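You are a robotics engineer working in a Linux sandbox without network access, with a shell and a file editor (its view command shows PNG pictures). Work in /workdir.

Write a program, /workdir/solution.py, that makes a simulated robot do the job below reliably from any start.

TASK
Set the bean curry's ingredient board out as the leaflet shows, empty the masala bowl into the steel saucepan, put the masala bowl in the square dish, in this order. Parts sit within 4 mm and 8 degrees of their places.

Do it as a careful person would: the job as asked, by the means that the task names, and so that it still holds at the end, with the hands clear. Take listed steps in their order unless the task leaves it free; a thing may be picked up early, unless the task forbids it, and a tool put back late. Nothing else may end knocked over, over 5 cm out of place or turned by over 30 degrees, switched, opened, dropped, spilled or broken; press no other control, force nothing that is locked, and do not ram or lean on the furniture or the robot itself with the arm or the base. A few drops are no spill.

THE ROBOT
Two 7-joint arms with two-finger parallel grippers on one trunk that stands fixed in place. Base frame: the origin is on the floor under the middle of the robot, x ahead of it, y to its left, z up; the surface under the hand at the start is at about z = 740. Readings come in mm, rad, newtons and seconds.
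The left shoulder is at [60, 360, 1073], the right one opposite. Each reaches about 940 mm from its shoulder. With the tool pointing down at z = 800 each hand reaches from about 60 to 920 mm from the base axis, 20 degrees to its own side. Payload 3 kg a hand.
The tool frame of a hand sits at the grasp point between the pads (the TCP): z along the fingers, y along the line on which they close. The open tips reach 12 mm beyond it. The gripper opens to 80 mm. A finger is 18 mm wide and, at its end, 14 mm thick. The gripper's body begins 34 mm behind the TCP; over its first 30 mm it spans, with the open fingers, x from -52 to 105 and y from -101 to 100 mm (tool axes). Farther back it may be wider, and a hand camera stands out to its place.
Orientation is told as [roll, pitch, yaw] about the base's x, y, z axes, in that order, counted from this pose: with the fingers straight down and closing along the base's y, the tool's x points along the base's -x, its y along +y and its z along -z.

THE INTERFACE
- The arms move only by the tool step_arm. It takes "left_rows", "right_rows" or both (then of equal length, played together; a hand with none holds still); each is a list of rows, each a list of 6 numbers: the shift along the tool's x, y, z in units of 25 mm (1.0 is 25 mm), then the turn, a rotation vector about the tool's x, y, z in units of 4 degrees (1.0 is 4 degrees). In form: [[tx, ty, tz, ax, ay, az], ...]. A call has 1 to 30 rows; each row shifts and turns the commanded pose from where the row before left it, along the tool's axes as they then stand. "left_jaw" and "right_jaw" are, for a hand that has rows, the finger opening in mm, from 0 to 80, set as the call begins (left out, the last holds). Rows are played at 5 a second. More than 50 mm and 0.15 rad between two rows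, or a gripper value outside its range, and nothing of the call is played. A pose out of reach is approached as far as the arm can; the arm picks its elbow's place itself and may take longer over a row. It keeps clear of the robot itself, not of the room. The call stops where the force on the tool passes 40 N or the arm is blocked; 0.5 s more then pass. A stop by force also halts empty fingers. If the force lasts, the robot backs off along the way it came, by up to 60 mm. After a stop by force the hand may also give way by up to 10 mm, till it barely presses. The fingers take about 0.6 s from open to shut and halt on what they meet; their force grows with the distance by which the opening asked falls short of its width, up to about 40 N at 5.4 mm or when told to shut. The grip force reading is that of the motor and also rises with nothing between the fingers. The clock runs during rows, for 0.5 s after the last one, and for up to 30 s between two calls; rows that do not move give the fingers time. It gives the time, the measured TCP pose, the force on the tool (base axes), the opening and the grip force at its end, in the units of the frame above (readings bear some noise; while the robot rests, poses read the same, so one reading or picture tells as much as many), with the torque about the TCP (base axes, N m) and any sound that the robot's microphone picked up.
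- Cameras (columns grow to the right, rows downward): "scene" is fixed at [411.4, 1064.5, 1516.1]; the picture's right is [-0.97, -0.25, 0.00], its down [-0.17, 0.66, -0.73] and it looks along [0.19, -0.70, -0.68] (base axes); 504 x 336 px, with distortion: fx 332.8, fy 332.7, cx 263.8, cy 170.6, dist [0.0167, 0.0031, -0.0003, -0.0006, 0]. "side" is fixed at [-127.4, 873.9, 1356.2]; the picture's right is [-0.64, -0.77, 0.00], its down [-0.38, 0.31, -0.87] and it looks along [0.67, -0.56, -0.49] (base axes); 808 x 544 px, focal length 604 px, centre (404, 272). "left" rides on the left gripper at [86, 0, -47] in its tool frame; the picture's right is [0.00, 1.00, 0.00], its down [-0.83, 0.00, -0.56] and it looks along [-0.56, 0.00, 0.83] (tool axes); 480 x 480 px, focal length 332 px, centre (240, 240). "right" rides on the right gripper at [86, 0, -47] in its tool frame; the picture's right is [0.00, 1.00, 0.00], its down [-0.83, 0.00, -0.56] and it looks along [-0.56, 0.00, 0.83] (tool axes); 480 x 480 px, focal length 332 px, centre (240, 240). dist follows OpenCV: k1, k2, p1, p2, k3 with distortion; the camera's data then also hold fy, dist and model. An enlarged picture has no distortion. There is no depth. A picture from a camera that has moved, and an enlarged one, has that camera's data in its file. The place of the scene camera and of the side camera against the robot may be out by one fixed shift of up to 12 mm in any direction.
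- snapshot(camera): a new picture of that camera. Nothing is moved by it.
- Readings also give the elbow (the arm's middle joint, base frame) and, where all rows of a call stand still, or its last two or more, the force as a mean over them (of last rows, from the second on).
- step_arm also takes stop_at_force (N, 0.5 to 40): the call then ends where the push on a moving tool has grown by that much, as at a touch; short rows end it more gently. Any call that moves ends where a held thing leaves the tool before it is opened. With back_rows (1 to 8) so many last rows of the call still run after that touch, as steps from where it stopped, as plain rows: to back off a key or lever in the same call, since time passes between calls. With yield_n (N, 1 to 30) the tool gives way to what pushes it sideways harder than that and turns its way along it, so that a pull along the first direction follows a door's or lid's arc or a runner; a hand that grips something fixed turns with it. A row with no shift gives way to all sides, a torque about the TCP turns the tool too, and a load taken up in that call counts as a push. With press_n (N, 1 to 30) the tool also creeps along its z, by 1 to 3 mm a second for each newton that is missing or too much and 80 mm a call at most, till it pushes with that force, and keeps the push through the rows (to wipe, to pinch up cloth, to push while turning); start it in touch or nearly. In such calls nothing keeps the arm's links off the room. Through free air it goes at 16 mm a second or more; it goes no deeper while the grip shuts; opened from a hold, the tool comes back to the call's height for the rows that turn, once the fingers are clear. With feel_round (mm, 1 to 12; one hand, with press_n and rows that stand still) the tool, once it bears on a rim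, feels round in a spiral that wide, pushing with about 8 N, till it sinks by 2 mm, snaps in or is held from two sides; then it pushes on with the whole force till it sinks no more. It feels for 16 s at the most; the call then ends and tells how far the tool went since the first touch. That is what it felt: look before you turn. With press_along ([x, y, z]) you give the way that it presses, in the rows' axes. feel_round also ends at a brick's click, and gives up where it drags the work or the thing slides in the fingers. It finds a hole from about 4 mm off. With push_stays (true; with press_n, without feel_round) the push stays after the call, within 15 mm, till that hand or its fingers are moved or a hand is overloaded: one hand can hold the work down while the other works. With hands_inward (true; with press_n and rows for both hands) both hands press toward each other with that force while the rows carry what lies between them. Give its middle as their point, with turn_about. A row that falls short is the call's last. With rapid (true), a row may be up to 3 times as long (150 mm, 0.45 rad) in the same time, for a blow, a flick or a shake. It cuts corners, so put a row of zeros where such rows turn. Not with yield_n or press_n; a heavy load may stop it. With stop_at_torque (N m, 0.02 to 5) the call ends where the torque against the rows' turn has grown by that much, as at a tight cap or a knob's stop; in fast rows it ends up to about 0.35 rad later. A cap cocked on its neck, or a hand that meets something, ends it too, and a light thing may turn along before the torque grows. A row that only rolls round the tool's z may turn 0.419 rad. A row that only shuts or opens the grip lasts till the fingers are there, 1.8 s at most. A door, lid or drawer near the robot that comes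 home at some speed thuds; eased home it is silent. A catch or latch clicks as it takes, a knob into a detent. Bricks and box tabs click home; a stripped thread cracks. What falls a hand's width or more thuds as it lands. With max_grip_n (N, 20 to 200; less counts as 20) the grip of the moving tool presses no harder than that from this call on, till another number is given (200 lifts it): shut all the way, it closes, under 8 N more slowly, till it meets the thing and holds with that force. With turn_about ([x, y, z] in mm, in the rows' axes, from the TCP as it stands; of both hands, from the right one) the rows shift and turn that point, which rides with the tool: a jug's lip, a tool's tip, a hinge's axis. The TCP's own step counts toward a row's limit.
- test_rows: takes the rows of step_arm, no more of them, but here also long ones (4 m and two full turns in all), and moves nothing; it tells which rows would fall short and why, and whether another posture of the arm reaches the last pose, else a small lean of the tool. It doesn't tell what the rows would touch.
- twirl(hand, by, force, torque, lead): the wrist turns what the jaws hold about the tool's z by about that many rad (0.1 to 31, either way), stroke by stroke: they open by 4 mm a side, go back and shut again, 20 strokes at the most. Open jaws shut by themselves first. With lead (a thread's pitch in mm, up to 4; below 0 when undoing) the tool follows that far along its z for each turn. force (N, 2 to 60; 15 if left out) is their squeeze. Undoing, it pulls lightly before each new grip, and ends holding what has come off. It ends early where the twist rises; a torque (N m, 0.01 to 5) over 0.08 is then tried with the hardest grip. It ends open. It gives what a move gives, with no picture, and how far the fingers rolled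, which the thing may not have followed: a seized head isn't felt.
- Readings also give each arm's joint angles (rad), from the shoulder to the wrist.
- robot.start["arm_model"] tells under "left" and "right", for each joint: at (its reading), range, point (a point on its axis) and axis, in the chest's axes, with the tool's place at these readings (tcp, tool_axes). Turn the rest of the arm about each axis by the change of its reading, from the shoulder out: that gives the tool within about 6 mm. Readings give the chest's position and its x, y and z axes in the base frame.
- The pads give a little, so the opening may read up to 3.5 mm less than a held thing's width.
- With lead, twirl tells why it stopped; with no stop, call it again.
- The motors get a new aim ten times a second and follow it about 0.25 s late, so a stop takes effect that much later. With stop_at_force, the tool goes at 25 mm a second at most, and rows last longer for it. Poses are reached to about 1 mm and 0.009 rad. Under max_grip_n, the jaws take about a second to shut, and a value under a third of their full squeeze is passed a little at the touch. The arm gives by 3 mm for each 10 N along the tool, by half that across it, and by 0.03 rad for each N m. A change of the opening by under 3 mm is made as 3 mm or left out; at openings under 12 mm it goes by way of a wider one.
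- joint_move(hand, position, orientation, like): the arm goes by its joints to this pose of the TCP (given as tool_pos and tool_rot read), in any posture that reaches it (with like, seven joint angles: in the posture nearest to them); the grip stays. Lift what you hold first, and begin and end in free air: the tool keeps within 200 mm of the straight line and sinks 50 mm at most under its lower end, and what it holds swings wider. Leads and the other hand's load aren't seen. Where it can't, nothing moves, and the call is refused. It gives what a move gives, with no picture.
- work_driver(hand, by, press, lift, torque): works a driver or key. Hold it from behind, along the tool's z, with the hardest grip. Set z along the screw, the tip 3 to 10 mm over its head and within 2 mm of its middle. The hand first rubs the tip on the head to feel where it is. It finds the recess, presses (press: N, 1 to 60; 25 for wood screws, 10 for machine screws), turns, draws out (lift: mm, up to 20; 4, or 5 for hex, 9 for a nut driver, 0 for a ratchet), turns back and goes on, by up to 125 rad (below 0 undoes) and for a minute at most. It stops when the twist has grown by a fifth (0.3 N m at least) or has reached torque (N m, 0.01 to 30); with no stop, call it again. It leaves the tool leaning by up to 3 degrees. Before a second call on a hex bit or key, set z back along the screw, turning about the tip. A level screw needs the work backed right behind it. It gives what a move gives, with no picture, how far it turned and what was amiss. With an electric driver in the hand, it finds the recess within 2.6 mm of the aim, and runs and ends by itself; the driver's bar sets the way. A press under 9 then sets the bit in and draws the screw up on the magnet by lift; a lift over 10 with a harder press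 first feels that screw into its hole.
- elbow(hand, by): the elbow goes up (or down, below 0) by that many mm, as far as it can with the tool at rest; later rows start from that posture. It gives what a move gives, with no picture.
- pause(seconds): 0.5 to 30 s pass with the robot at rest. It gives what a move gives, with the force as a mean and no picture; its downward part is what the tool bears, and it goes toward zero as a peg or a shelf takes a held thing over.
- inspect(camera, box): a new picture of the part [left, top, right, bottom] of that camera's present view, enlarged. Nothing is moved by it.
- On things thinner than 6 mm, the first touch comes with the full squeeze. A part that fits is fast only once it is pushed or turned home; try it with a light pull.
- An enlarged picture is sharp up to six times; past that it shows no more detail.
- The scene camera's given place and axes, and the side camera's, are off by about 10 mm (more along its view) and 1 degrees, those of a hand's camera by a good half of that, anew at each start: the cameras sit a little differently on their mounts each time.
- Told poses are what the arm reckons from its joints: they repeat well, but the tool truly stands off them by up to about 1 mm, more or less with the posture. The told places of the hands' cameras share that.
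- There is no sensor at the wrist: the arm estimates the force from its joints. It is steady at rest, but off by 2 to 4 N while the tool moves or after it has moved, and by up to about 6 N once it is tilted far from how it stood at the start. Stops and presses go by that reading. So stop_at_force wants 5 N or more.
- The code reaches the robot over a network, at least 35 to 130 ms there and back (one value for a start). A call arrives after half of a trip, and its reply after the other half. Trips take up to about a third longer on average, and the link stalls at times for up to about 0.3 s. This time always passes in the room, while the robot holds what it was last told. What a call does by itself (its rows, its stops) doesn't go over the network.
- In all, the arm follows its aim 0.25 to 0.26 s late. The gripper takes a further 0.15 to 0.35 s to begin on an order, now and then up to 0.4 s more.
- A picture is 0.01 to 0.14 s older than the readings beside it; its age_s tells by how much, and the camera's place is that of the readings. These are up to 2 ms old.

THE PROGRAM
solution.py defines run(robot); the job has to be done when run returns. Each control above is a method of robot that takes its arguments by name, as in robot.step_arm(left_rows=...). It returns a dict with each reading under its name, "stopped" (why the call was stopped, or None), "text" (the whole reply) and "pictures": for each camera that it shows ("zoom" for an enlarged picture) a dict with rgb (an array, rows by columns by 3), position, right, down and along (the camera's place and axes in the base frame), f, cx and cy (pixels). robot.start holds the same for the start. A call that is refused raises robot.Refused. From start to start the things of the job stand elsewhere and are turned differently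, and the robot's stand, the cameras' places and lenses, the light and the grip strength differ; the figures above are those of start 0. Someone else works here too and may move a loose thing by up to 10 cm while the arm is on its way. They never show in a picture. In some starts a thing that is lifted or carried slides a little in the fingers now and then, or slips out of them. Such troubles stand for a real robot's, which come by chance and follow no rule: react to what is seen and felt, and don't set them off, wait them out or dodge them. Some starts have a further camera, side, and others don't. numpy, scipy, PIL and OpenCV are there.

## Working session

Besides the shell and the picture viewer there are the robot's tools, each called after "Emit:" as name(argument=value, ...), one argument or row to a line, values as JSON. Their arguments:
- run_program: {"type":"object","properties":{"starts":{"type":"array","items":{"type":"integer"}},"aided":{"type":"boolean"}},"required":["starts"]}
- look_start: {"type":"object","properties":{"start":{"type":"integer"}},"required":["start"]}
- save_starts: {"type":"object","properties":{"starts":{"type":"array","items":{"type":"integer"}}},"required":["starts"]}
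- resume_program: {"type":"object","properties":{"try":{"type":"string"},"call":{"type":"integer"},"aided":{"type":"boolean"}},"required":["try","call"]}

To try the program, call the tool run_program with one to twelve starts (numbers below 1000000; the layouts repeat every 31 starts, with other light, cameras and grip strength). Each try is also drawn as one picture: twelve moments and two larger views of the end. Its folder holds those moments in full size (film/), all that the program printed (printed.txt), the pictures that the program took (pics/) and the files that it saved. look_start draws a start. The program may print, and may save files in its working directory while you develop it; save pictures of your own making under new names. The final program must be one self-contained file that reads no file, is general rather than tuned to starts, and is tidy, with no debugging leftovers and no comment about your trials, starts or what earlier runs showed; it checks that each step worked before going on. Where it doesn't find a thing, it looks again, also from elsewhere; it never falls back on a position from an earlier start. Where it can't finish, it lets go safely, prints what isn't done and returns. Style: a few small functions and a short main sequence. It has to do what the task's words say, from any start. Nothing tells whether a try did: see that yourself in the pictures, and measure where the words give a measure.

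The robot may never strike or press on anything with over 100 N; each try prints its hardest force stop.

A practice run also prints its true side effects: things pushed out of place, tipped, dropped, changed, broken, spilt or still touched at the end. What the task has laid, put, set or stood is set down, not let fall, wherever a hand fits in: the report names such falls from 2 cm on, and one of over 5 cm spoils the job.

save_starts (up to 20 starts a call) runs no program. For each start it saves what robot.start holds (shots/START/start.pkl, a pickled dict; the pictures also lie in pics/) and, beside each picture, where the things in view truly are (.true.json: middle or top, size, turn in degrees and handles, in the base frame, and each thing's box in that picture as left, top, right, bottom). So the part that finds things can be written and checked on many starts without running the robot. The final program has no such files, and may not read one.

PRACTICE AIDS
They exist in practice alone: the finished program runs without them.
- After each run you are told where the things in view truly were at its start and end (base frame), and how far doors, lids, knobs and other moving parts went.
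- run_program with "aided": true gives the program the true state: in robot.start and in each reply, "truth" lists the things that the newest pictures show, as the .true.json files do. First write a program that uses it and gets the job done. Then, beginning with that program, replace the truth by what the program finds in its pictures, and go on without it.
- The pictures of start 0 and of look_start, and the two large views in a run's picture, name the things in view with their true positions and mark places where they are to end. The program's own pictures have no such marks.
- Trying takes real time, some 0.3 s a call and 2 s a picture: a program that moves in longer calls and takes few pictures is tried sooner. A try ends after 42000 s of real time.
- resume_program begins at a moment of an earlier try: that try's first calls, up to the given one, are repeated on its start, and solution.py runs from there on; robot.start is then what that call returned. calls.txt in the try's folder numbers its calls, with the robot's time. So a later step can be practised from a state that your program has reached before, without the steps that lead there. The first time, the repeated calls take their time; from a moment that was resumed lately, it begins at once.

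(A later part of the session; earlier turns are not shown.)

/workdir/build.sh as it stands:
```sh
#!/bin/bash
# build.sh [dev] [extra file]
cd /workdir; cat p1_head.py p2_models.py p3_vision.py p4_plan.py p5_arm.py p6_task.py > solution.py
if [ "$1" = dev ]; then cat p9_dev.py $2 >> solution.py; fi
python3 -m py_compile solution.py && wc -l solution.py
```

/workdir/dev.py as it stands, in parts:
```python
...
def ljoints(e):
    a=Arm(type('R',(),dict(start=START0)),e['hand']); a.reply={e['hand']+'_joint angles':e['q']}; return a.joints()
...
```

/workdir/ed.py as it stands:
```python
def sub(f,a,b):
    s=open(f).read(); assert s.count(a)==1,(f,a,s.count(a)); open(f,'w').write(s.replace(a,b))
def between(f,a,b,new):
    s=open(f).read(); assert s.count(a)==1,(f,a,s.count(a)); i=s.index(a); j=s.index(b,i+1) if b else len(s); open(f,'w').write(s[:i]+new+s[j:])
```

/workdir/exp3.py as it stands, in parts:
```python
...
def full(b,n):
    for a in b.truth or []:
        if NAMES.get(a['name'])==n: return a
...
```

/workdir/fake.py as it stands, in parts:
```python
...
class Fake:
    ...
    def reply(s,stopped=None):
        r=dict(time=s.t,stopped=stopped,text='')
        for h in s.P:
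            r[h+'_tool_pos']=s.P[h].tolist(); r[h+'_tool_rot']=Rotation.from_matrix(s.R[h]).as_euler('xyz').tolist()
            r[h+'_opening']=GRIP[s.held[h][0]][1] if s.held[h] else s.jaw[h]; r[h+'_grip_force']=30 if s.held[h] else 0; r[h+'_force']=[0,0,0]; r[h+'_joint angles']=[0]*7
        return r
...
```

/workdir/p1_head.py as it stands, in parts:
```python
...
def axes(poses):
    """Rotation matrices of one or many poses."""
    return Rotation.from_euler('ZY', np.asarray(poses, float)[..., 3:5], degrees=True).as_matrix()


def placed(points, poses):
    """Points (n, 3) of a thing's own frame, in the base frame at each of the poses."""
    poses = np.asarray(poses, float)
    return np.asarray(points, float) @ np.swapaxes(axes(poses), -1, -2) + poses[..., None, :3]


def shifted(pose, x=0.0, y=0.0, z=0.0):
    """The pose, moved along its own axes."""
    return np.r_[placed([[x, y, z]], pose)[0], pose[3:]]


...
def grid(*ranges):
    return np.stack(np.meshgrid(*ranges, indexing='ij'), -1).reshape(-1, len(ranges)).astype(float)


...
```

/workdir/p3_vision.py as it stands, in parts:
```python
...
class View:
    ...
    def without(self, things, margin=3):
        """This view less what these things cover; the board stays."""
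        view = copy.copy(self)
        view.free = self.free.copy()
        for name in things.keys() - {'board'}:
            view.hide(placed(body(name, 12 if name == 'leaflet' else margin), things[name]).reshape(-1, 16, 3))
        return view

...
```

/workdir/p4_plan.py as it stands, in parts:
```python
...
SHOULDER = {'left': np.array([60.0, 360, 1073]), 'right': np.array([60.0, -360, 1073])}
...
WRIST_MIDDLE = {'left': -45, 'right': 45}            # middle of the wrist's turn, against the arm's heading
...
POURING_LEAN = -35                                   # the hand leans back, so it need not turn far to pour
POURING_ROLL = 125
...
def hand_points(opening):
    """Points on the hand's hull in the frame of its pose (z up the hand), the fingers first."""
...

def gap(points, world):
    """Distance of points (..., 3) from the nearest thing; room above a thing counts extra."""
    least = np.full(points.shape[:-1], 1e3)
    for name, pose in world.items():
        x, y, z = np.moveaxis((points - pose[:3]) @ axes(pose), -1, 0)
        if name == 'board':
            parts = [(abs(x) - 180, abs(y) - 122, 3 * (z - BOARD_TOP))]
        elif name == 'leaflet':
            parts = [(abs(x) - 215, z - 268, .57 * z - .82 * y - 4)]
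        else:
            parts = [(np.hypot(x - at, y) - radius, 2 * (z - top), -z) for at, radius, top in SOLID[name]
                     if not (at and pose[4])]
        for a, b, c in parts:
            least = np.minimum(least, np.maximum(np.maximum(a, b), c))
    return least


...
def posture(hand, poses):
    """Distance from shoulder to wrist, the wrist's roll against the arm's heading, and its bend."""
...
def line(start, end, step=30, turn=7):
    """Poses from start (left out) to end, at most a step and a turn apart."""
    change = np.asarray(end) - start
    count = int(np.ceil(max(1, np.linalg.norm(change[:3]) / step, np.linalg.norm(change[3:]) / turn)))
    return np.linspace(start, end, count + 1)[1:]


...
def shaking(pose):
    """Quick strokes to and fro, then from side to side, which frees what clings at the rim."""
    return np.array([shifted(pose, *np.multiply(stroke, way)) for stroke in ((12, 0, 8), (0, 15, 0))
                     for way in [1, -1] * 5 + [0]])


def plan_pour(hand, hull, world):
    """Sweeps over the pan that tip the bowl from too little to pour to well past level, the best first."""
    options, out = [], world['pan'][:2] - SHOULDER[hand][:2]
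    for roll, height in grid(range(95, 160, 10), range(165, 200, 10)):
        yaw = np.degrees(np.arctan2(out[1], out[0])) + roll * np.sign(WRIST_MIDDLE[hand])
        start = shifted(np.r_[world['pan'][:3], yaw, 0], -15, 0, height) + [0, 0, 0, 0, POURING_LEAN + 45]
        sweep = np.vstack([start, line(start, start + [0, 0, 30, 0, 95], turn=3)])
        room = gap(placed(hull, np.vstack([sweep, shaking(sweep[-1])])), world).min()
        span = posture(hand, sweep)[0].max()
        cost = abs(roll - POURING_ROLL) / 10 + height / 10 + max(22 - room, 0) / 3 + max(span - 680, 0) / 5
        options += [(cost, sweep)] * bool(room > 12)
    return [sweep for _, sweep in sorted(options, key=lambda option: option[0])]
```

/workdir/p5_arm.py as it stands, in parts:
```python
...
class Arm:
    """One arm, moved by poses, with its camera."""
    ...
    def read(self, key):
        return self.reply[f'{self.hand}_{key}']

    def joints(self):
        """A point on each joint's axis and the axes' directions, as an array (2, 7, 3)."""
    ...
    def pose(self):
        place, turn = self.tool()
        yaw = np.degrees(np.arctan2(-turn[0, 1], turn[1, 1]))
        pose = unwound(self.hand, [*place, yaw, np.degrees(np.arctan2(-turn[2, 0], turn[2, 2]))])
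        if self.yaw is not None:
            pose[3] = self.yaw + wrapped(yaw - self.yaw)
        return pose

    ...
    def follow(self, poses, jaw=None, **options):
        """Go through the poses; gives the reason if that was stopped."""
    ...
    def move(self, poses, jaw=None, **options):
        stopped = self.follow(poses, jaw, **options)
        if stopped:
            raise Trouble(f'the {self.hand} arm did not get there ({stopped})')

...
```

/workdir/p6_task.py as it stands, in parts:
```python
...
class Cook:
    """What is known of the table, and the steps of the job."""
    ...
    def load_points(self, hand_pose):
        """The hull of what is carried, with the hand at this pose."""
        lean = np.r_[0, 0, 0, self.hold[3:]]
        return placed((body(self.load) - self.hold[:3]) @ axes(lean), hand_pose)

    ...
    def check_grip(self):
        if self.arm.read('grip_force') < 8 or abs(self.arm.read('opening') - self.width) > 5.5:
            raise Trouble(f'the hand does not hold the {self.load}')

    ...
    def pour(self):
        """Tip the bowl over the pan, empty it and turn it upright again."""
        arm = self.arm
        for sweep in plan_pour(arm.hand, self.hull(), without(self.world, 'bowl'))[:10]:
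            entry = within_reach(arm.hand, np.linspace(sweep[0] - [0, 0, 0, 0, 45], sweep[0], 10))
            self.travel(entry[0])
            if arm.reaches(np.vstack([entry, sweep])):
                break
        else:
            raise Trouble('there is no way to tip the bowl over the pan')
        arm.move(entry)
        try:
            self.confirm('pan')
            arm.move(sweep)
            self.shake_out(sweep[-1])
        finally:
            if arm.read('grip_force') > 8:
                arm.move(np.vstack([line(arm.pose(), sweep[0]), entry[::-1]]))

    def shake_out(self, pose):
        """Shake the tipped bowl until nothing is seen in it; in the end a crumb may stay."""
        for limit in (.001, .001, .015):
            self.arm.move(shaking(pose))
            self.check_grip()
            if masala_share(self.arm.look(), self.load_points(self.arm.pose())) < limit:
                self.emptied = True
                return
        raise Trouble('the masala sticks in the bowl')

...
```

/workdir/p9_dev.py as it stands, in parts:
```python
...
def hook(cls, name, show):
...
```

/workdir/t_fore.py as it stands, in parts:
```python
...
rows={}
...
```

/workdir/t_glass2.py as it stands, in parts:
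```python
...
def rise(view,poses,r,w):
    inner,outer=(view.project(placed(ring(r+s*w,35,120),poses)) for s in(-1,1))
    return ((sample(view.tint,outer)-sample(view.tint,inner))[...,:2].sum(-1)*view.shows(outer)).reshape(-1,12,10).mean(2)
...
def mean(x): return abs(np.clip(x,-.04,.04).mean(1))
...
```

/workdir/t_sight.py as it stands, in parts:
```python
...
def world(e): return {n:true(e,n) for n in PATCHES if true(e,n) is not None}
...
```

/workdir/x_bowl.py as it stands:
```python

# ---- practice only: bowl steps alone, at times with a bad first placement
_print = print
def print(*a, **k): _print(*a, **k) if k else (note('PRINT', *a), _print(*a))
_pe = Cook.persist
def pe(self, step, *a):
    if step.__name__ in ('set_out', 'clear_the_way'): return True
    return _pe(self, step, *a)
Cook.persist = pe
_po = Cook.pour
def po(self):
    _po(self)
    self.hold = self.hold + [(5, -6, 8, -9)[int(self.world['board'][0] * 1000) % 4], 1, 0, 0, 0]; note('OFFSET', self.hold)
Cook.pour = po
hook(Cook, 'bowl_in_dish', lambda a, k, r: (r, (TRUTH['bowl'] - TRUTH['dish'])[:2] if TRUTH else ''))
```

```bash
cd /workdir; cat > t_fore2.py <<'EOF'
from t_fore import *
R=[]
rows['000_start189']=dict(hand='right',q=[1.258,1.717,-1.431,1.466,-0.401,0.805,-1.07],pose=np.array([808,-216.5,959.3,127,104.9]))
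for run,e in rows.items():
    J=ljoints(e); c=J[0][5]+80*J[1][5]; p=e['pose']; l=(c-p[:3])@axes(p)
    sp,ro,be=posture(e['hand'],p[None])
    R.append((int(run.split('start')[1])%31,e['hand']=='right',*l,np.degrees(np.arctan2(l[1],l[0])),c[2]-p[2],J[0][3][2],sp[0],ro[0],p[3]))
R=np.array(R); print(len(R),R[:,1].mean()); R=R[np.argsort(R[:,6])]
print(R[:22].round()); print(R[-4:].round())
EOF
python3 t_fore2.py
```

```text
67 1.0
[[   3.    1.   29.  115.  206.   76.  -81. 1015.  630.   74.  127.]
 [   3.    1.    5.  119.  207.   88.  -59. 1082.  632.   74.  126.]
 [   8.    1.  -10.  118.  206.   95.  -44. 1072.  635.   70.  120.]
 [   3.    1.  -10.  118.  207.   95.  -43. 1146.  633.   74.  126.]
 [   9.    1.  -11.  119.  207.   95.  -43. 1193.  616.   70.  132.]
 [  12.    1.  -11.  118.  207.   95.  -42. 1079.  630.   70.  127.]
 [  16.    1.  -13.  118.  208.   96.  -41. 1216.  578.   69.  128.]
 [  16.    1.  -13.  118.  208.   97.  -40. 1216.  577.   69.  128.]
 [  16.    1.  -16.  118.  208.   98.  -40. 1217.  577.   69.  128.]
 [   5.    1.  -18.  118.  207.   98.  -37. 1227.  563.   69.  129.]
 [   4.    1.  -19.  118.  207.   99.  -36. 1242.  510.   68.  134.]
 [  25.    1.  -19.  117.  208.   99.  -35. 1235.  540.   69.  125.]
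 [  12.    1.  -20.  117.  207.  100.  -35. 1179.  631.   70.  126.]
 [  16.    1.  -19.  117.  207.   99.  -35. 1222.  578.   69.  129.]
 [   4.    1.  -19.  118.  207.   99.  -35. 1243.  509.   68.  135.]
 [  24.    1.  -20.  117.  207.  100.  -34. 1237.  540.   69.  128.]
 [  15.    1.  -21.  117.  207.  100.  -33. 1234.  554.   69.  134.]
 [  14.    1.  -21.  117.  207.  100.  -33. 1228.  569.   69.  130.]
 [  15.    1.  -21.  116.  208.  100.  -33. 1235.  554.   69.  134.]
 [  20.    1.  -21.  117.  207.  100.  -33. 1240.  533.   69.  127.]
 [  20.    1.  -22.  117.  207.  101.  -33. 1242.  532.   69.  127.]
 [  24.    1.  -21.  117.  207.  100.  -33. 1239.  538.   69.  128.]]
[[  22.    1.  -49.  108.  206.  114.   -7. 1289.  467.   67.  121.]
 [  11.    1.  -49.  108.  208.  114.   -6. 1233.  558.   65.  141.]
 [   6.    1.  -50.  108.  207.  115.   -5. 1274.  480.   68.  136.]
 [  18.    1.  -53.  107.  207.  117.   -2. 1310.  418.   66.  139.]]
```

```bash
cd /workdir; cat > x_look.py <<'EOF'

def run(robot):
    np.set_printoptions(suppress=True, precision=0, linewidth=200)
    arm = Arm(robot, 'right')
    def show(tag):
        J = arm.joints(); c = J[0][5] + 80 * J[1][5]
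        print(tag, arm.pose(), 'bulge', c, 'elbow', J[0][3], np.degrees(arm.read('joint angles')), [k for k in arm.reply if 'leant' in k], arm.reply['stopped'])
    show('start'); start = arm.pose()
    arm.reply = robot.elbow(hand='right', by=200); show('elbow')
    sweep = line(start, start + [0, 0, 30, 0, 95], turn=3)
    for part in np.array_split(sweep, 4):
        arm.follow(part); show('part')
    arm.follow(shaking(sweep[-1])); show('shaken')
    arm.reply = robot.elbow(hand='right', by=200); show('elbow')
EOF
cat p1_head.py p2_models.py p3_vision.py p4_plan.py p5_arm.py p6_task.py x_look.py > solution.py; python3 -m py_compile solution.py
```

```text
(no output)
```

Emit:
resume_program(
  try="040_start189",
  call=431,
)

```text
start 189: the program ran to its end; ended at 652 s after 7 calls; force stops 0; side effects: cb spice is still touched; picture: runs/042_start189/film.png
truly, at the start (base frame, mm): ingredient board middle [536.0, 10.0, 749.0], turned -90.0 degrees; curry spoon middle [519.0, 229.0, 747.0], turned 0.0 degrees; oil cruet middle [718.0, 131.0, 797.0], turned 172.0 degrees; pepper grinder middle [643.0, 486.0, 795.0], turned 51.0 degrees; salt cellar middle [706.0, 252.0, 776.0], turned 48.0 degrees; tomato jug middle [743.0, -43.0, 778.0], turned -97.0 degrees; chickpea pot middle [607.0, 408.0, 765.0], turned 170.0 degrees; butter bean pot middle [402.0, 350.0, 765.0], turned -113.0 degrees; baked bean pot middle [585.0, 320.0, 765.0], turned 82.0 degrees; chilli dish middle [421.0, 494.0, 755.0], turned -68.0 degrees; masala bowl middle [352.0, -86.0, 757.0], turned 0.0 degrees; steel saucepan middle [793.0, -273.0, 787.0], turned -99.0 degrees; saucer top [428.0, -314.0, 744.0], turned -167.0 degrees
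truly, at the end (base frame, mm): ingredient board middle [536.0, 10.0, 749.0], turned -90.0 degrees; curry spoon middle [451.0, 9.0, 758.0], turned -90.0 degrees; oil cruet middle [621.0, 138.0, 808.0], turned 172.0 degrees; pepper grinder middle [621.0, 57.0, 806.0], turned 23.0 degrees; salt cellar middle [620.0, -22.0, 787.0], turned 7.0 degrees; tomato jug middle [619.0, -120.0, 789.0], turned -90.0 degrees; chickpea pot middle [532.0, 138.0, 776.0], turned 88.0 degrees; butter bean pot middle [532.0, 52.0, 776.0], turned 87.0 degrees; baked bean pot middle [533.0, -34.0, 776.0], turned -79.0 degrees; chilli dish middle [532.0, -120.0, 766.0], turned 112.0 degrees; masala bowl middle [811.0, -224.0, 963.0], turned 52.0 degrees; steel saucepan middle [793.0, -273.0, 787.0], turned -99.0 degrees; saucer top [428.0, -314.0, 744.0], turned -167.0 degrees; cork mat middle [601.0, -295.0, 744.0], turned -90.0 degrees; leaflet middle [921.0, 117.0, 873.0], turned -94.0 degrees; square dish middle [428.0, -314.0, 746.0], turned -167.0 degrees
start [ 807. -218.  925.  127.   10.] bulge [ 706. -101. 1107.] elbow [ 311. -186. 1189.] [  47.   60.  -56.   72.   41.   64. -132.] [] None
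elbow [ 808. -218.  925.  127.   10.] bulge [ 687. -125. 1108.] elbow [ 325. -253. 1231.] [  28.   47.  -22.   74.    8.   57. -118.] [] None
part [ 806. -218.  932.  127.   34.] bulge [ 633. -104. 1050.] elbow [ 295. -204. 1237.] [  43.   48.  -36.   85.   -9.   43. -101.] [] None
part [ 808. -218.  940.  127.   58.] bulge [ 602. -107.  992.] elbow [ 269. -144. 1200.] [ 59.  58. -54.  88. -22.  38. -83.] [] None
part [ 807. -217.  948.  127.   81.] bulge [ 591. -116.  942.] elbow [ 249. -101. 1133.] [ 67.  73. -66.  88. -32.  41. -67.] [] None
part [ 807. -218.  955.  127.  106.] bulge [ 594. -131.  891.] elbow [ 247.  -92. 1063.] [ 69.  87. -71.  82. -43.  53. -52.] [] None
shaken [ 807. -219.  955.  127.  105.] bulge [ 593. -130.  896.] elbow [ 252.  -96. 1078.] [ 67.  83. -68.  82. -48.  55. -50.] [] None
elbow [ 808. -218.  956.  127.  105.] bulge [ 592. -126.  910.] elbow [ 332. -214. 1180.] [  29.   56.   -5.   80. -105.   92.  -43.] [] None
```

```bash
cd /workdir; cat ed.py; cat > t_fore3.py <<'EOF'
from t_fore import *
def wrist_points(hand, angles):
    turns = np.radians(angles) * np.sign(WRIST_MIDDLE[hand])
    middles = np.c_[119 * np.cos(turns), 119 * np.sin(turns), np.full(len(turns), 207)]
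    ball = placed([[0, 0, 50]], grid([0], [0], [0], range(0, 360, 30), range(0, 181, 30)))[:, 0]
    return (middles[:, None] + ball).reshape(-1, 3)
def plans(hand, hull, world, extra):
    options, out = [], world['pan'][:2] - SHOULDER[hand][:2]
    for roll, height in grid(range(95, 160, 10), range(165, 220, 10)):
        yaw = np.degrees(np.arctan2(out[1], out[0])) + roll * np.sign(WRIST_MIDDLE[hand])
        start = shifted(np.r_[world['pan'][:3], yaw, 0], -15, 0, height) + [0, 0, 0, 0, POURING_LEAN + 45]
        sweep = np.vstack([start, line(start, start + [0, 0, 30, 0, 95], turn=3)])
        room = gap(placed(hull, np.vstack([sweep, shaking(sweep[-1])])), world).min()
        wr = [round(gap(placed(wrist_points(hand, a), sweep[-1]), world).min()) for a in ([72,90,110],[85,110],[95,110])]
        span = posture(hand, sweep)[0].max()
        cost = abs(roll - POURING_ROLL) / 10 + height / 10 + max(22 - room, 0) / 3 + max(span - 680, 0) / 5
        options += [(cost, roll, height, round(room), round(span), wr)] * bool(room > 12)
    return sorted(options)
seen={}
for run,e in rows.items(): seen[int(run.split('start')[1])%31]=(run,e)
for k in sorted(seen):
    run,e=seen[k]; c=Cook.__new__(Cook); c.load='bowl'; c.hold=e['hold']
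    hull=np.vstack([hand_points(57),c.load_points(np.zeros(5))]); W=without(e['world'],'bowl')
    P=plans('right',hull,W,0); f=lambda p: (int(p[1]),int(p[2]),p[3],p[4],p[5])
    good=[p for p in P if p[5][0]>10]
    if P[0][5][0]<40: print(k,W['pan'].round(),f(P[0]),'->',[f(g) for g in good[:3]])
EOF
python3 t_fore3.py
```

```text
def sub(f,a,b):
    s=open(f).read(); assert s.count(a)==1,(f,a,s.count(a)); open(f,'w').write(s.replace(a,b))
def between(f,a,b,new):
    s=open(f).read(); assert s.count(a)==1,(f,a,s.count(a)); i=s.index(a); j=s.index(b,i+1) if b else len(s); open(f,'w').write(s[:i]+new+s[j:])
1 [ 773. -377.  740.  167.    0.] (125, 185, 27, 616, [-11, -7, 9]) -> [(105, 185, 29, 623, [41, 46, 58]), (95, 185, 29, 656, [48, 75, 81]), (105, 195, 41, 624, [41, 50, 58])]
3 [ 802. -208.  740.  261.    0.] (115, 185, 26, 663, [-6, 34, 74]) -> [(125, 195, 25, 660, [14, 54, 94]), (125, 205, 31, 661, [32, 74, 99]), (115, 205, 45, 665, [23, 74, 99])]
13 [ 741. -253.  740.  178.    0.] (125, 185, 28, 592, [-9, -7, 10]) -> [(115, 185, 29, 596, [11, 23, 33]), (105, 185, 29, 600, [42, 49, 61]), (115, 195, 41, 596, [14, 23, 42])]
```

```bash
cd /workdir; python3 - <<'EOF'
from ed import *
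sub('p4_plan.py','''def gap(points, world):''','''def wrist_points(hand):
    """Points on the forearm's end where it may hang under the pouring hand, as the elbow stands."""
    turns = np.radians([72, 90, 110]) * np.sign(WRIST_MIDDLE[hand])
    ball = placed([[0, 0, 50]], grid([0], [0], [0], range(0, 360, 30), range(0, 181, 30)))[:, 0]
    return np.vstack([ball + [119 * np.cos(turn), 119 * np.sin(turn), 207] for turn in turns])


def gap(points, world):''')
sub('p4_plan.py','range(165, 200, 10)','range(165, 210, 10)')
sub('p4_plan.py','''        room = gap(placed(hull, np.vstack([sweep, shaking(sweep[-1])])), world).min()
''','''        room = min(gap(placed(hull, np.vstack([sweep, shaking(sweep[-1])])), world).min(),
                   gap(placed(wrist_points(hand), sweep[-1]), world).min())
''')
sub('p6_task.py','''            arm.move(sweep)
            self.shake_out(sweep[-1])
''','''            self.shake_out(sweep)
''')
between('p6_task.py','    def shake_out(self, pose):','            if masala_share','''    def shake_out(self, sweep):
        """Tip the bowl and shake it until nothing is seen in it; in the end a crumb may stay."""
        stopped, pose = self.arm.follow(sweep), sweep[-1]
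        for limit in (.001, .001, .015):
            self.check_grip()
            if stopped:
                self.arm.rise(20)
                pose = self.arm.pose()
            stopped = self.arm.follow(shaking(pose))
            self.check_grip()
''')
EOF
grep -n "def shake_out" -A16 p6_task.py
cat > t_fore4.py <<'EOF'
from t_fore import *
seen={}
for run,e in rows.items(): seen[int(run.split('start')[1])%31]=(run,e)
for k in sorted(seen):
    run,e=seen[k]; c=Cook.__new__(Cook); c.load='bowl'; c.hold=e['hold']
    hull=np.vstack([hand_points(57),c.load_points(np.zeros(5))]); W=without(e['world'],'bowl')
    P=plan_pour('right',hull,W); d=P[0][-1]-e['pose']
    if abs(d[2:4]).max()>3: print(k,len(P),P[0][-1].round(),'was',e['pose'].round())
EOF
python3 t_fore4.py
python3 - <<'EOF'
s=open('/workdir/x_bowl.py').read()
i=s.index('_po = Cook.pour'); j=s.index("hook(Cook, 'bowl_in_dish'")
open('/workdir/x_pour.py','w').write(s[:i]+s[j:]+'''
def fore(a,k,r):
    arm=a[0].arm; J=arm.joints(); return (arm.pose(),'bulge',J[0][5]+80*J[1][5],[k for k in arm.reply if 'leant' in k])
hook(Cook,'shake_out',fore)
''')
EOF
./build.sh dev x_pour.py
```

```text
359:    def shake_out(self, sweep):
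360-        """Tip the bowl and shake it until nothing is seen in it; in the end a crumb may stay."""
361-        stopped, pose = self.arm.follow(sweep), sweep[-1]
362-        for limit in (.001, .001, .015):
363-            self.check_grip()
364-            if stopped:
365-                self.arm.rise(20)
366-                pose = self.arm.pose()
367-            stopped = self.arm.follow(shaking(pose))
368-            self.check_grip()
369-            if masala_share(self.arm.look(), self.load_points(self.arm.pose())) < limit:
370-                self.emptied = True
371-                return
372-        raise Trouble('the masala sticks in the bowl')
373-
374-    # The steps
375-
1 7 [ 777. -391.  955.  104.  105.] was [ 779. -388.  955.  124.  105.]
3 9 [ 813. -219.  975.  137.  105.] was [ 809. -219.  955.  126.  105.]
11 14 [ 799. -293.  975.  131.  105.] was [ 798. -289.  965.  141.  105.]
13 8 [ 748. -267.  955.  114.  105.] was [ 749. -263.  954.  134.  105.]
1509 solution.py
```

Emit:
run_program(
  starts=[156,135,168],
  aided=true,
)

```text
start 156: the program ran to its end; ended at 248 s after 144 calls; force stops 0; side effects: none; picture: runs/043_start156/film.png
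truly, at the start (base frame, mm): ingredient board middle [570.0, -6.0, 749.0], turned 92.0 degrees; curry spoon middle [648.0, 262.0, 747.0], turned 21.0 degrees; oil cruet middle [781.0, 25.0, 797.0], turned 99.0 degrees; pepper grinder middle [812.0, 245.0, 795.0], turned -72.0 degrees; salt cellar middle [592.0, 449.0, 776.0], turned 98.0 degrees; tomato jug middle [800.0, -134.0, 778.0], turned -63.0 degrees; chickpea pot middle [458.0, 531.0, 765.0], turned -177.0 degrees; butter bean pot middle [457.0, 307.0, 765.0], turned 180.0 degrees; baked bean pot middle [597.0, 381.0, 765.0], turned 179.0 degrees; chilli dish middle [487.0, 426.0, 755.0], turned -104.0 degrees; masala bowl middle [472.0, -249.0, 757.0], turned -80.0 degrees; steel saucepan middle [709.0, -357.0, 796.0], turned 164.0 degrees; saucer top [471.0, -376.0, 744.0], turned -96.0 degrees; cork mat middle [652.0, -308.0, 744.0], turned -91.0 degrees; square dish middle [471.0, -376.0, 746.0], turned -96.0 degrees
truly, at the end (base frame, mm): ingredient board middle [570.0, -6.0, 749.0], turned 92.0 degrees; curry spoon middle [648.0, 262.0, 747.0], turned 21.0 degrees; oil cruet middle [781.0, 25.0, 797.0], turned 99.0 degrees; pepper grinder middle [812.0, 245.0, 795.0], turned -72.0 degrees; salt cellar middle [592.0, 449.0, 776.0], turned 98.0 degrees; tomato jug middle [800.0, -134.0, 778.0], turned -63.0 degrees; chickpea pot middle [458.0, 531.0, 765.0], turned -177.0 degrees; butter bean pot middle [457.0, 307.0, 765.0], turned 180.0 degrees; baked bean pot middle [597.0, 381.0, 765.0], turned 179.0 degrees; chilli dish middle [487.0, 426.0, 755.0], turned -104.0 degrees; masala bowl middle [472.0, -376.0, 761.0], turned -151.0 degrees; steel saucepan middle [709.0, -357.0, 796.0],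 turned 164.0 degrees; saucer top [471.0, -376.0, 744.0], turned -96.0 degrees; square dish middle [471.0, -376.0, 746.0], turned -96.0 degrees
Done.

start 135: the program ran to its end; ended at 244 s after 144 calls; force stops 0; side effects: none; picture: runs/043_start135/film.png
truly, at the start (base frame, mm): ingredient board middle [599.0, 19.0, 749.0], turned -92.0 degrees; curry spoon middle [626.0, 238.0, 747.0], turned 0.0 degrees; oil cruet middle [800.0, 250.0, 797.0], turned 111.0 degrees; pepper grinder middle [690.0, 512.0, 795.0], turned -146.0 degrees; salt cellar middle [817.0, 395.0, 776.0], turned -149.0 degrees; tomato jug middle [826.0, -80.0, 778.0], turned 11.0 degrees; chickpea pot middle [617.0, 409.0, 765.0], turned 165.0 degrees; butter bean pot middle [509.0, 355.0, 765.0], turned -49.0 degrees; baked bean pot middle [555.0, 535.0, 765.0], turned 148.0 degrees; chilli dish middle [634.0, 318.0, 755.0], turned -120.0 degrees; masala bowl middle [492.0, -252.0, 757.0], turned -154.0 degrees; steel saucepan middle [787.0, -347.0, 792.0], turned -89.0 degrees; saucer top [524.0, -368.0, 744.0], turned -97.0 degrees
truly, at the end (base frame, mm): ingredient board middle [599.0, 19.0, 749.0], turned -92.0 degrees; curry spoon middle [626.0, 238.0, 747.0], turned 0.0 degrees; oil cruet middle [800.0, 250.0, 797.0], turned 111.0 degrees; pepper grinder middle [690.0, 512.0, 795.0], turned -146.0 degrees; salt cellar middle [817.0, 395.0, 776.0], turned -149.0 degrees; tomato jug middle [826.0, -80.0, 778.0], turned 11.0 degrees; chickpea pot middle [617.0, 409.0, 765.0], turned 165.0 degrees; butter bean pot middle [509.0, 355.0, 765.0], turned -49.0 degrees; baked bean pot middle [555.0, 535.0, 765.0], turned 148.0 degrees; chilli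 dish middle [634.0, 318.0, 755.0], turned -120.0 degrees; masala bowl middle [524.0, -366.0, 761.0], turned 166.0 degrees; steel saucepan middle [787.0, -347.0, 792.0], turned -89.0 degrees; saucer top [524.0, -368.0, 744.0], turned -97.0 degrees; square dish middle [524.0, -368.0, 746.0], turned -97.0 degrees
Done.

start 168: the program ran to its end; ended at 246 s after 145 calls; force stops 0; side effects: none; picture: runs/043_start168/film.png
truly, at the start (base frame, mm): ingredient board middle [516.0, 111.0, 749.0], turned -95.0 degrees; curry spoon middle [526.0, 338.0, 747.0], turned 0.0 degrees; oil cruet middle [616.0, 418.0, 797.0], turned 130.0 degrees; pepper grinder middle [534.0, 419.0, 795.0], turned -177.0 degrees; salt cellar middle [707.0, 503.0, 776.0], turned -94.0 degrees; tomato jug middle [751.0, -4.0, 778.0], turned -35.0 degrees; chickpea pot middle [473.0, 505.0, 765.0], turned -175.0 degrees; butter bean pot middle [415.0, 414.0, 765.0], turned 68.0 degrees; baked bean pot middle [737.0, 364.0, 765.0], turned -64.0 degrees; chilli dish middle [475.0, 608.0, 755.0], turned 63.0 degrees; masala bowl middle [374.0, -145.0, 757.0], turned -96.0 degrees; steel saucepan middle [674.0, -247.0, 798.0], turned 176.0 degrees; saucer top [443.0, -254.0, 744.0], turned -103.0 degrees; square dish middle [443.0, -254.0, 746.0], turned -103.0 degrees; cork mat middle [633.0, -221.0, 744.0], turned -101.0 degrees
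truly, at the end (base frame, mm): ingredient board middle [516.0, 111.0, 749.0], turned -95.0 degrees; curry spoon middle [526.0, 338.0, 747.0], turned 0.0 degrees; oil cruet middle [616.0, 418.0, 797.0], turned 130.0 degrees; pepper grinder middle [534.0, 419.0, 795.0], turned -177.0 degrees; salt cellar middle [707.0, 503.0, 776.0], turned -94.0 degrees; tomato jug middle [751.0, -4.0, 778.0], turned -35.0 degrees; chickpea pot middle [473.0, 505.0, 765.0], turned -175.0 degrees; butter bean pot middle [415.0, 414.0, 765.0], turned 68.0 degrees; baked bean pot middle [737.0, 364.0, 765.0], turned -64.0 degrees; chilli dish middle [475.0, 608.0, 755.0], turned 63.0 degrees; masala bowl middle [443.0, -255.0, 761.0], turned 35.0 degrees; steel saucepan middle [674.0, -247.0, 798.0], turned 176.0 degrees; saucer top [443.0, -254.0, 744.0], turned -103.0 degrees
Done.
```

```bash
cd /workdir; for s in 156 135 168; do grep -hE "plan_pour|masala_share|shake_out|reaches|follow|FORCE" runs/043_start$s/notes.txt | cut -c1-200; echo; done; ls runs/043_start156/pics | tail -12
```

```text
190.8 plan_pour 7 [ 775.  -390.3  925.   103.7   10. ]
214.5 masala_share 25 0.0
214.5 shake_out [ 775.4 -391.4  955.   103.9  104.8] bulge [ 611.7 -225.2  904. ] []

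172.3 plan_pour 21 [ 795.6 -290.7  925.   131.3   10. ]
194.7 masala_share 25 0.0
194.7 shake_out [ 795.6 -291.2  954.7  131.3  105.1] bulge [ 572.1 -215.3  916.6] []

175.1 plan_pour 8 [ 745.3 -266.3  925.   114.    10. ]
198.7 masala_share 25 0.0
198.7 shake_out [ 744.9 -266.2  954.9  114.   104.9] bulge [ 554.1 -129.4  911.2] []

133_right.json
133_right.png
144_right.json
144_right.png
150_right.json
150_right.png
156_right.json
156_right.png
165_right.json
165_right.png
169_right.json
169_right.png
```

```bash
cd /workdir; ./build.sh; awk 'length>120' solution.py | wc -l; grep -nE "pickle|open\(|hook|TRUTH|truth" solution.py; cp solution.py sol_v41.txt; for p in p4_plan p6_task; do cp $p.py ${p%%_*}_v41.py; done; cat chk.py | head -30
```

```text
1434 solution.py
0
import numpy as np
D={
200:[(630,120,-91),(543,119,758,-91),(716,247,808),(714,166,806),(712,88,787),(712,-12,789,-93),(628,248,776),(626,162,776),(626,77,776),(623,-9,766),(506,-274,761),(505,-273)],
201:[(636,60,-90),(550,59,758,-90),(720,190,808),(719,107,806),(721,30,787),(721,-71,789,-89),(631,189,776),(631,104,776),(632,17,776),(632,-69,766),(559,-352,761),(555,-351)],
202:[(646,66,-89),(559,64,758,-89),(726,197,808),(729,115,806),(731,37,787),(733,-61,789,-88),(638,195,776),(640,109,776),(643,23,776),(645,-63,766),(539,-358,761),(539,-359)],
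203:[(541,5,-92),(455,8,758,-92),(630,131,808),(626,49,806),(624,-29,787),(621,-127,789,-92),(542,134,776),(539,49,776),(535,-38,776),(533,-123,766),(515,-385,761),(514,-386)],
204:[(516,116,-92),(430,119,758,-92),(604,244,808),(601,161,806),(600,83,787),(598,-16,789,-91),(516,246,776),(513,159,776),(512,74,776),(509,-13,766),(417,-277,761),(418,-277)],
205:[(565,-61,-87),(480,-64,758,-87),(643,72,808),(648,-10,806),(652,-87,787),(656,-187,789,-87),(556,69,776),(560,-18,776),(564,-104,776),(568,-190,766),(414,-436,761),(414,-435)],
206:[(543,25,-85),(456,18,758,-85),(615,161,808),(622,79,806),(629,1,787),(638,-99,789,-84),(528,153,776),(535,67,776),(542,-19,776),(549,-105,766),(528,-418,761),(528,-421)],
207:[(586,-40,-90),(499,-41,758,-90),(670,89,808),(670,7,806),(670,-72,787),(671,-171,789,-89),(581,88,776),(581,2,776),(582,-83,776),(581,-169,766),(487,-420,761),(486,-421)],
208:[(559,-58,-86),(472,-65,758,-87),(634,76,808),(639,-4,806),(646,-84,787),(652,-181,789,-86),(546,71,776),(552,-16,776),(557,-102,776),(563,-188,766),(475,-467,761),(474,-468)],
209:[(594,50,-83),(508,39,758,-83),(662,188,808),(672,107,806),(680,29,787),(694,-70,789,-84),(575,176,776),(584,93,776),(594,6,776),(605,-79,766),(495,-377,761),(494,-378)],
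210:[(602,101,-92),(516,102,758,-92),(689,227,808),(687,146,806),(686,66,787),(681,-33,789,-91),(602,229,776),(600,143,776),(596,57,776),(594,-27,766),(519,-306,761),(519,-309)],
211:[(586,10,-90),(501,10,758,-90),(669,141,808),(670,57,806),(670,-21,787),(670,-120,789,-91),(582,139,776),(583,53,776),(583,-33,776),(583,-119,766),(470,-343,761),(472,-345)]}
P=[('spoon',0,-86,758),('oil',-129,84,808),('pepper',-47,84,806),('salt',31,84,787),('jug',130,84,789),('chick',-129,-4,776),('butter',-43,-4,776),('baked',43,-4,776),('chilli',129,-4,766)]
for s,v in D.items():
    bx,by,a=v[0]; c,n=np.cos(np.radians(a)),np.sin(np.radians(a))
    e={p[0]:np.hypot(q[0]-bx-c*p[1]+n*p[2],q[1]-by-n*p[1]-c*p[2]) for p,q in zip(P,v[1:10])}
    w=max(e,key=e.get)
    print(s,f'worst {w} {e[w]:.1f} mm; heights ok {all(p[3]==q[2] for p,q in zip(P,v[1:10]))}; spoon {v[1][3]-a} deg, jug {v[5][3]-a} deg; bowl off dish {np.hypot(v[10][0]-v[11][0],v[10][1]-v[11][1]):.1f} z {v[10][2]}')
```

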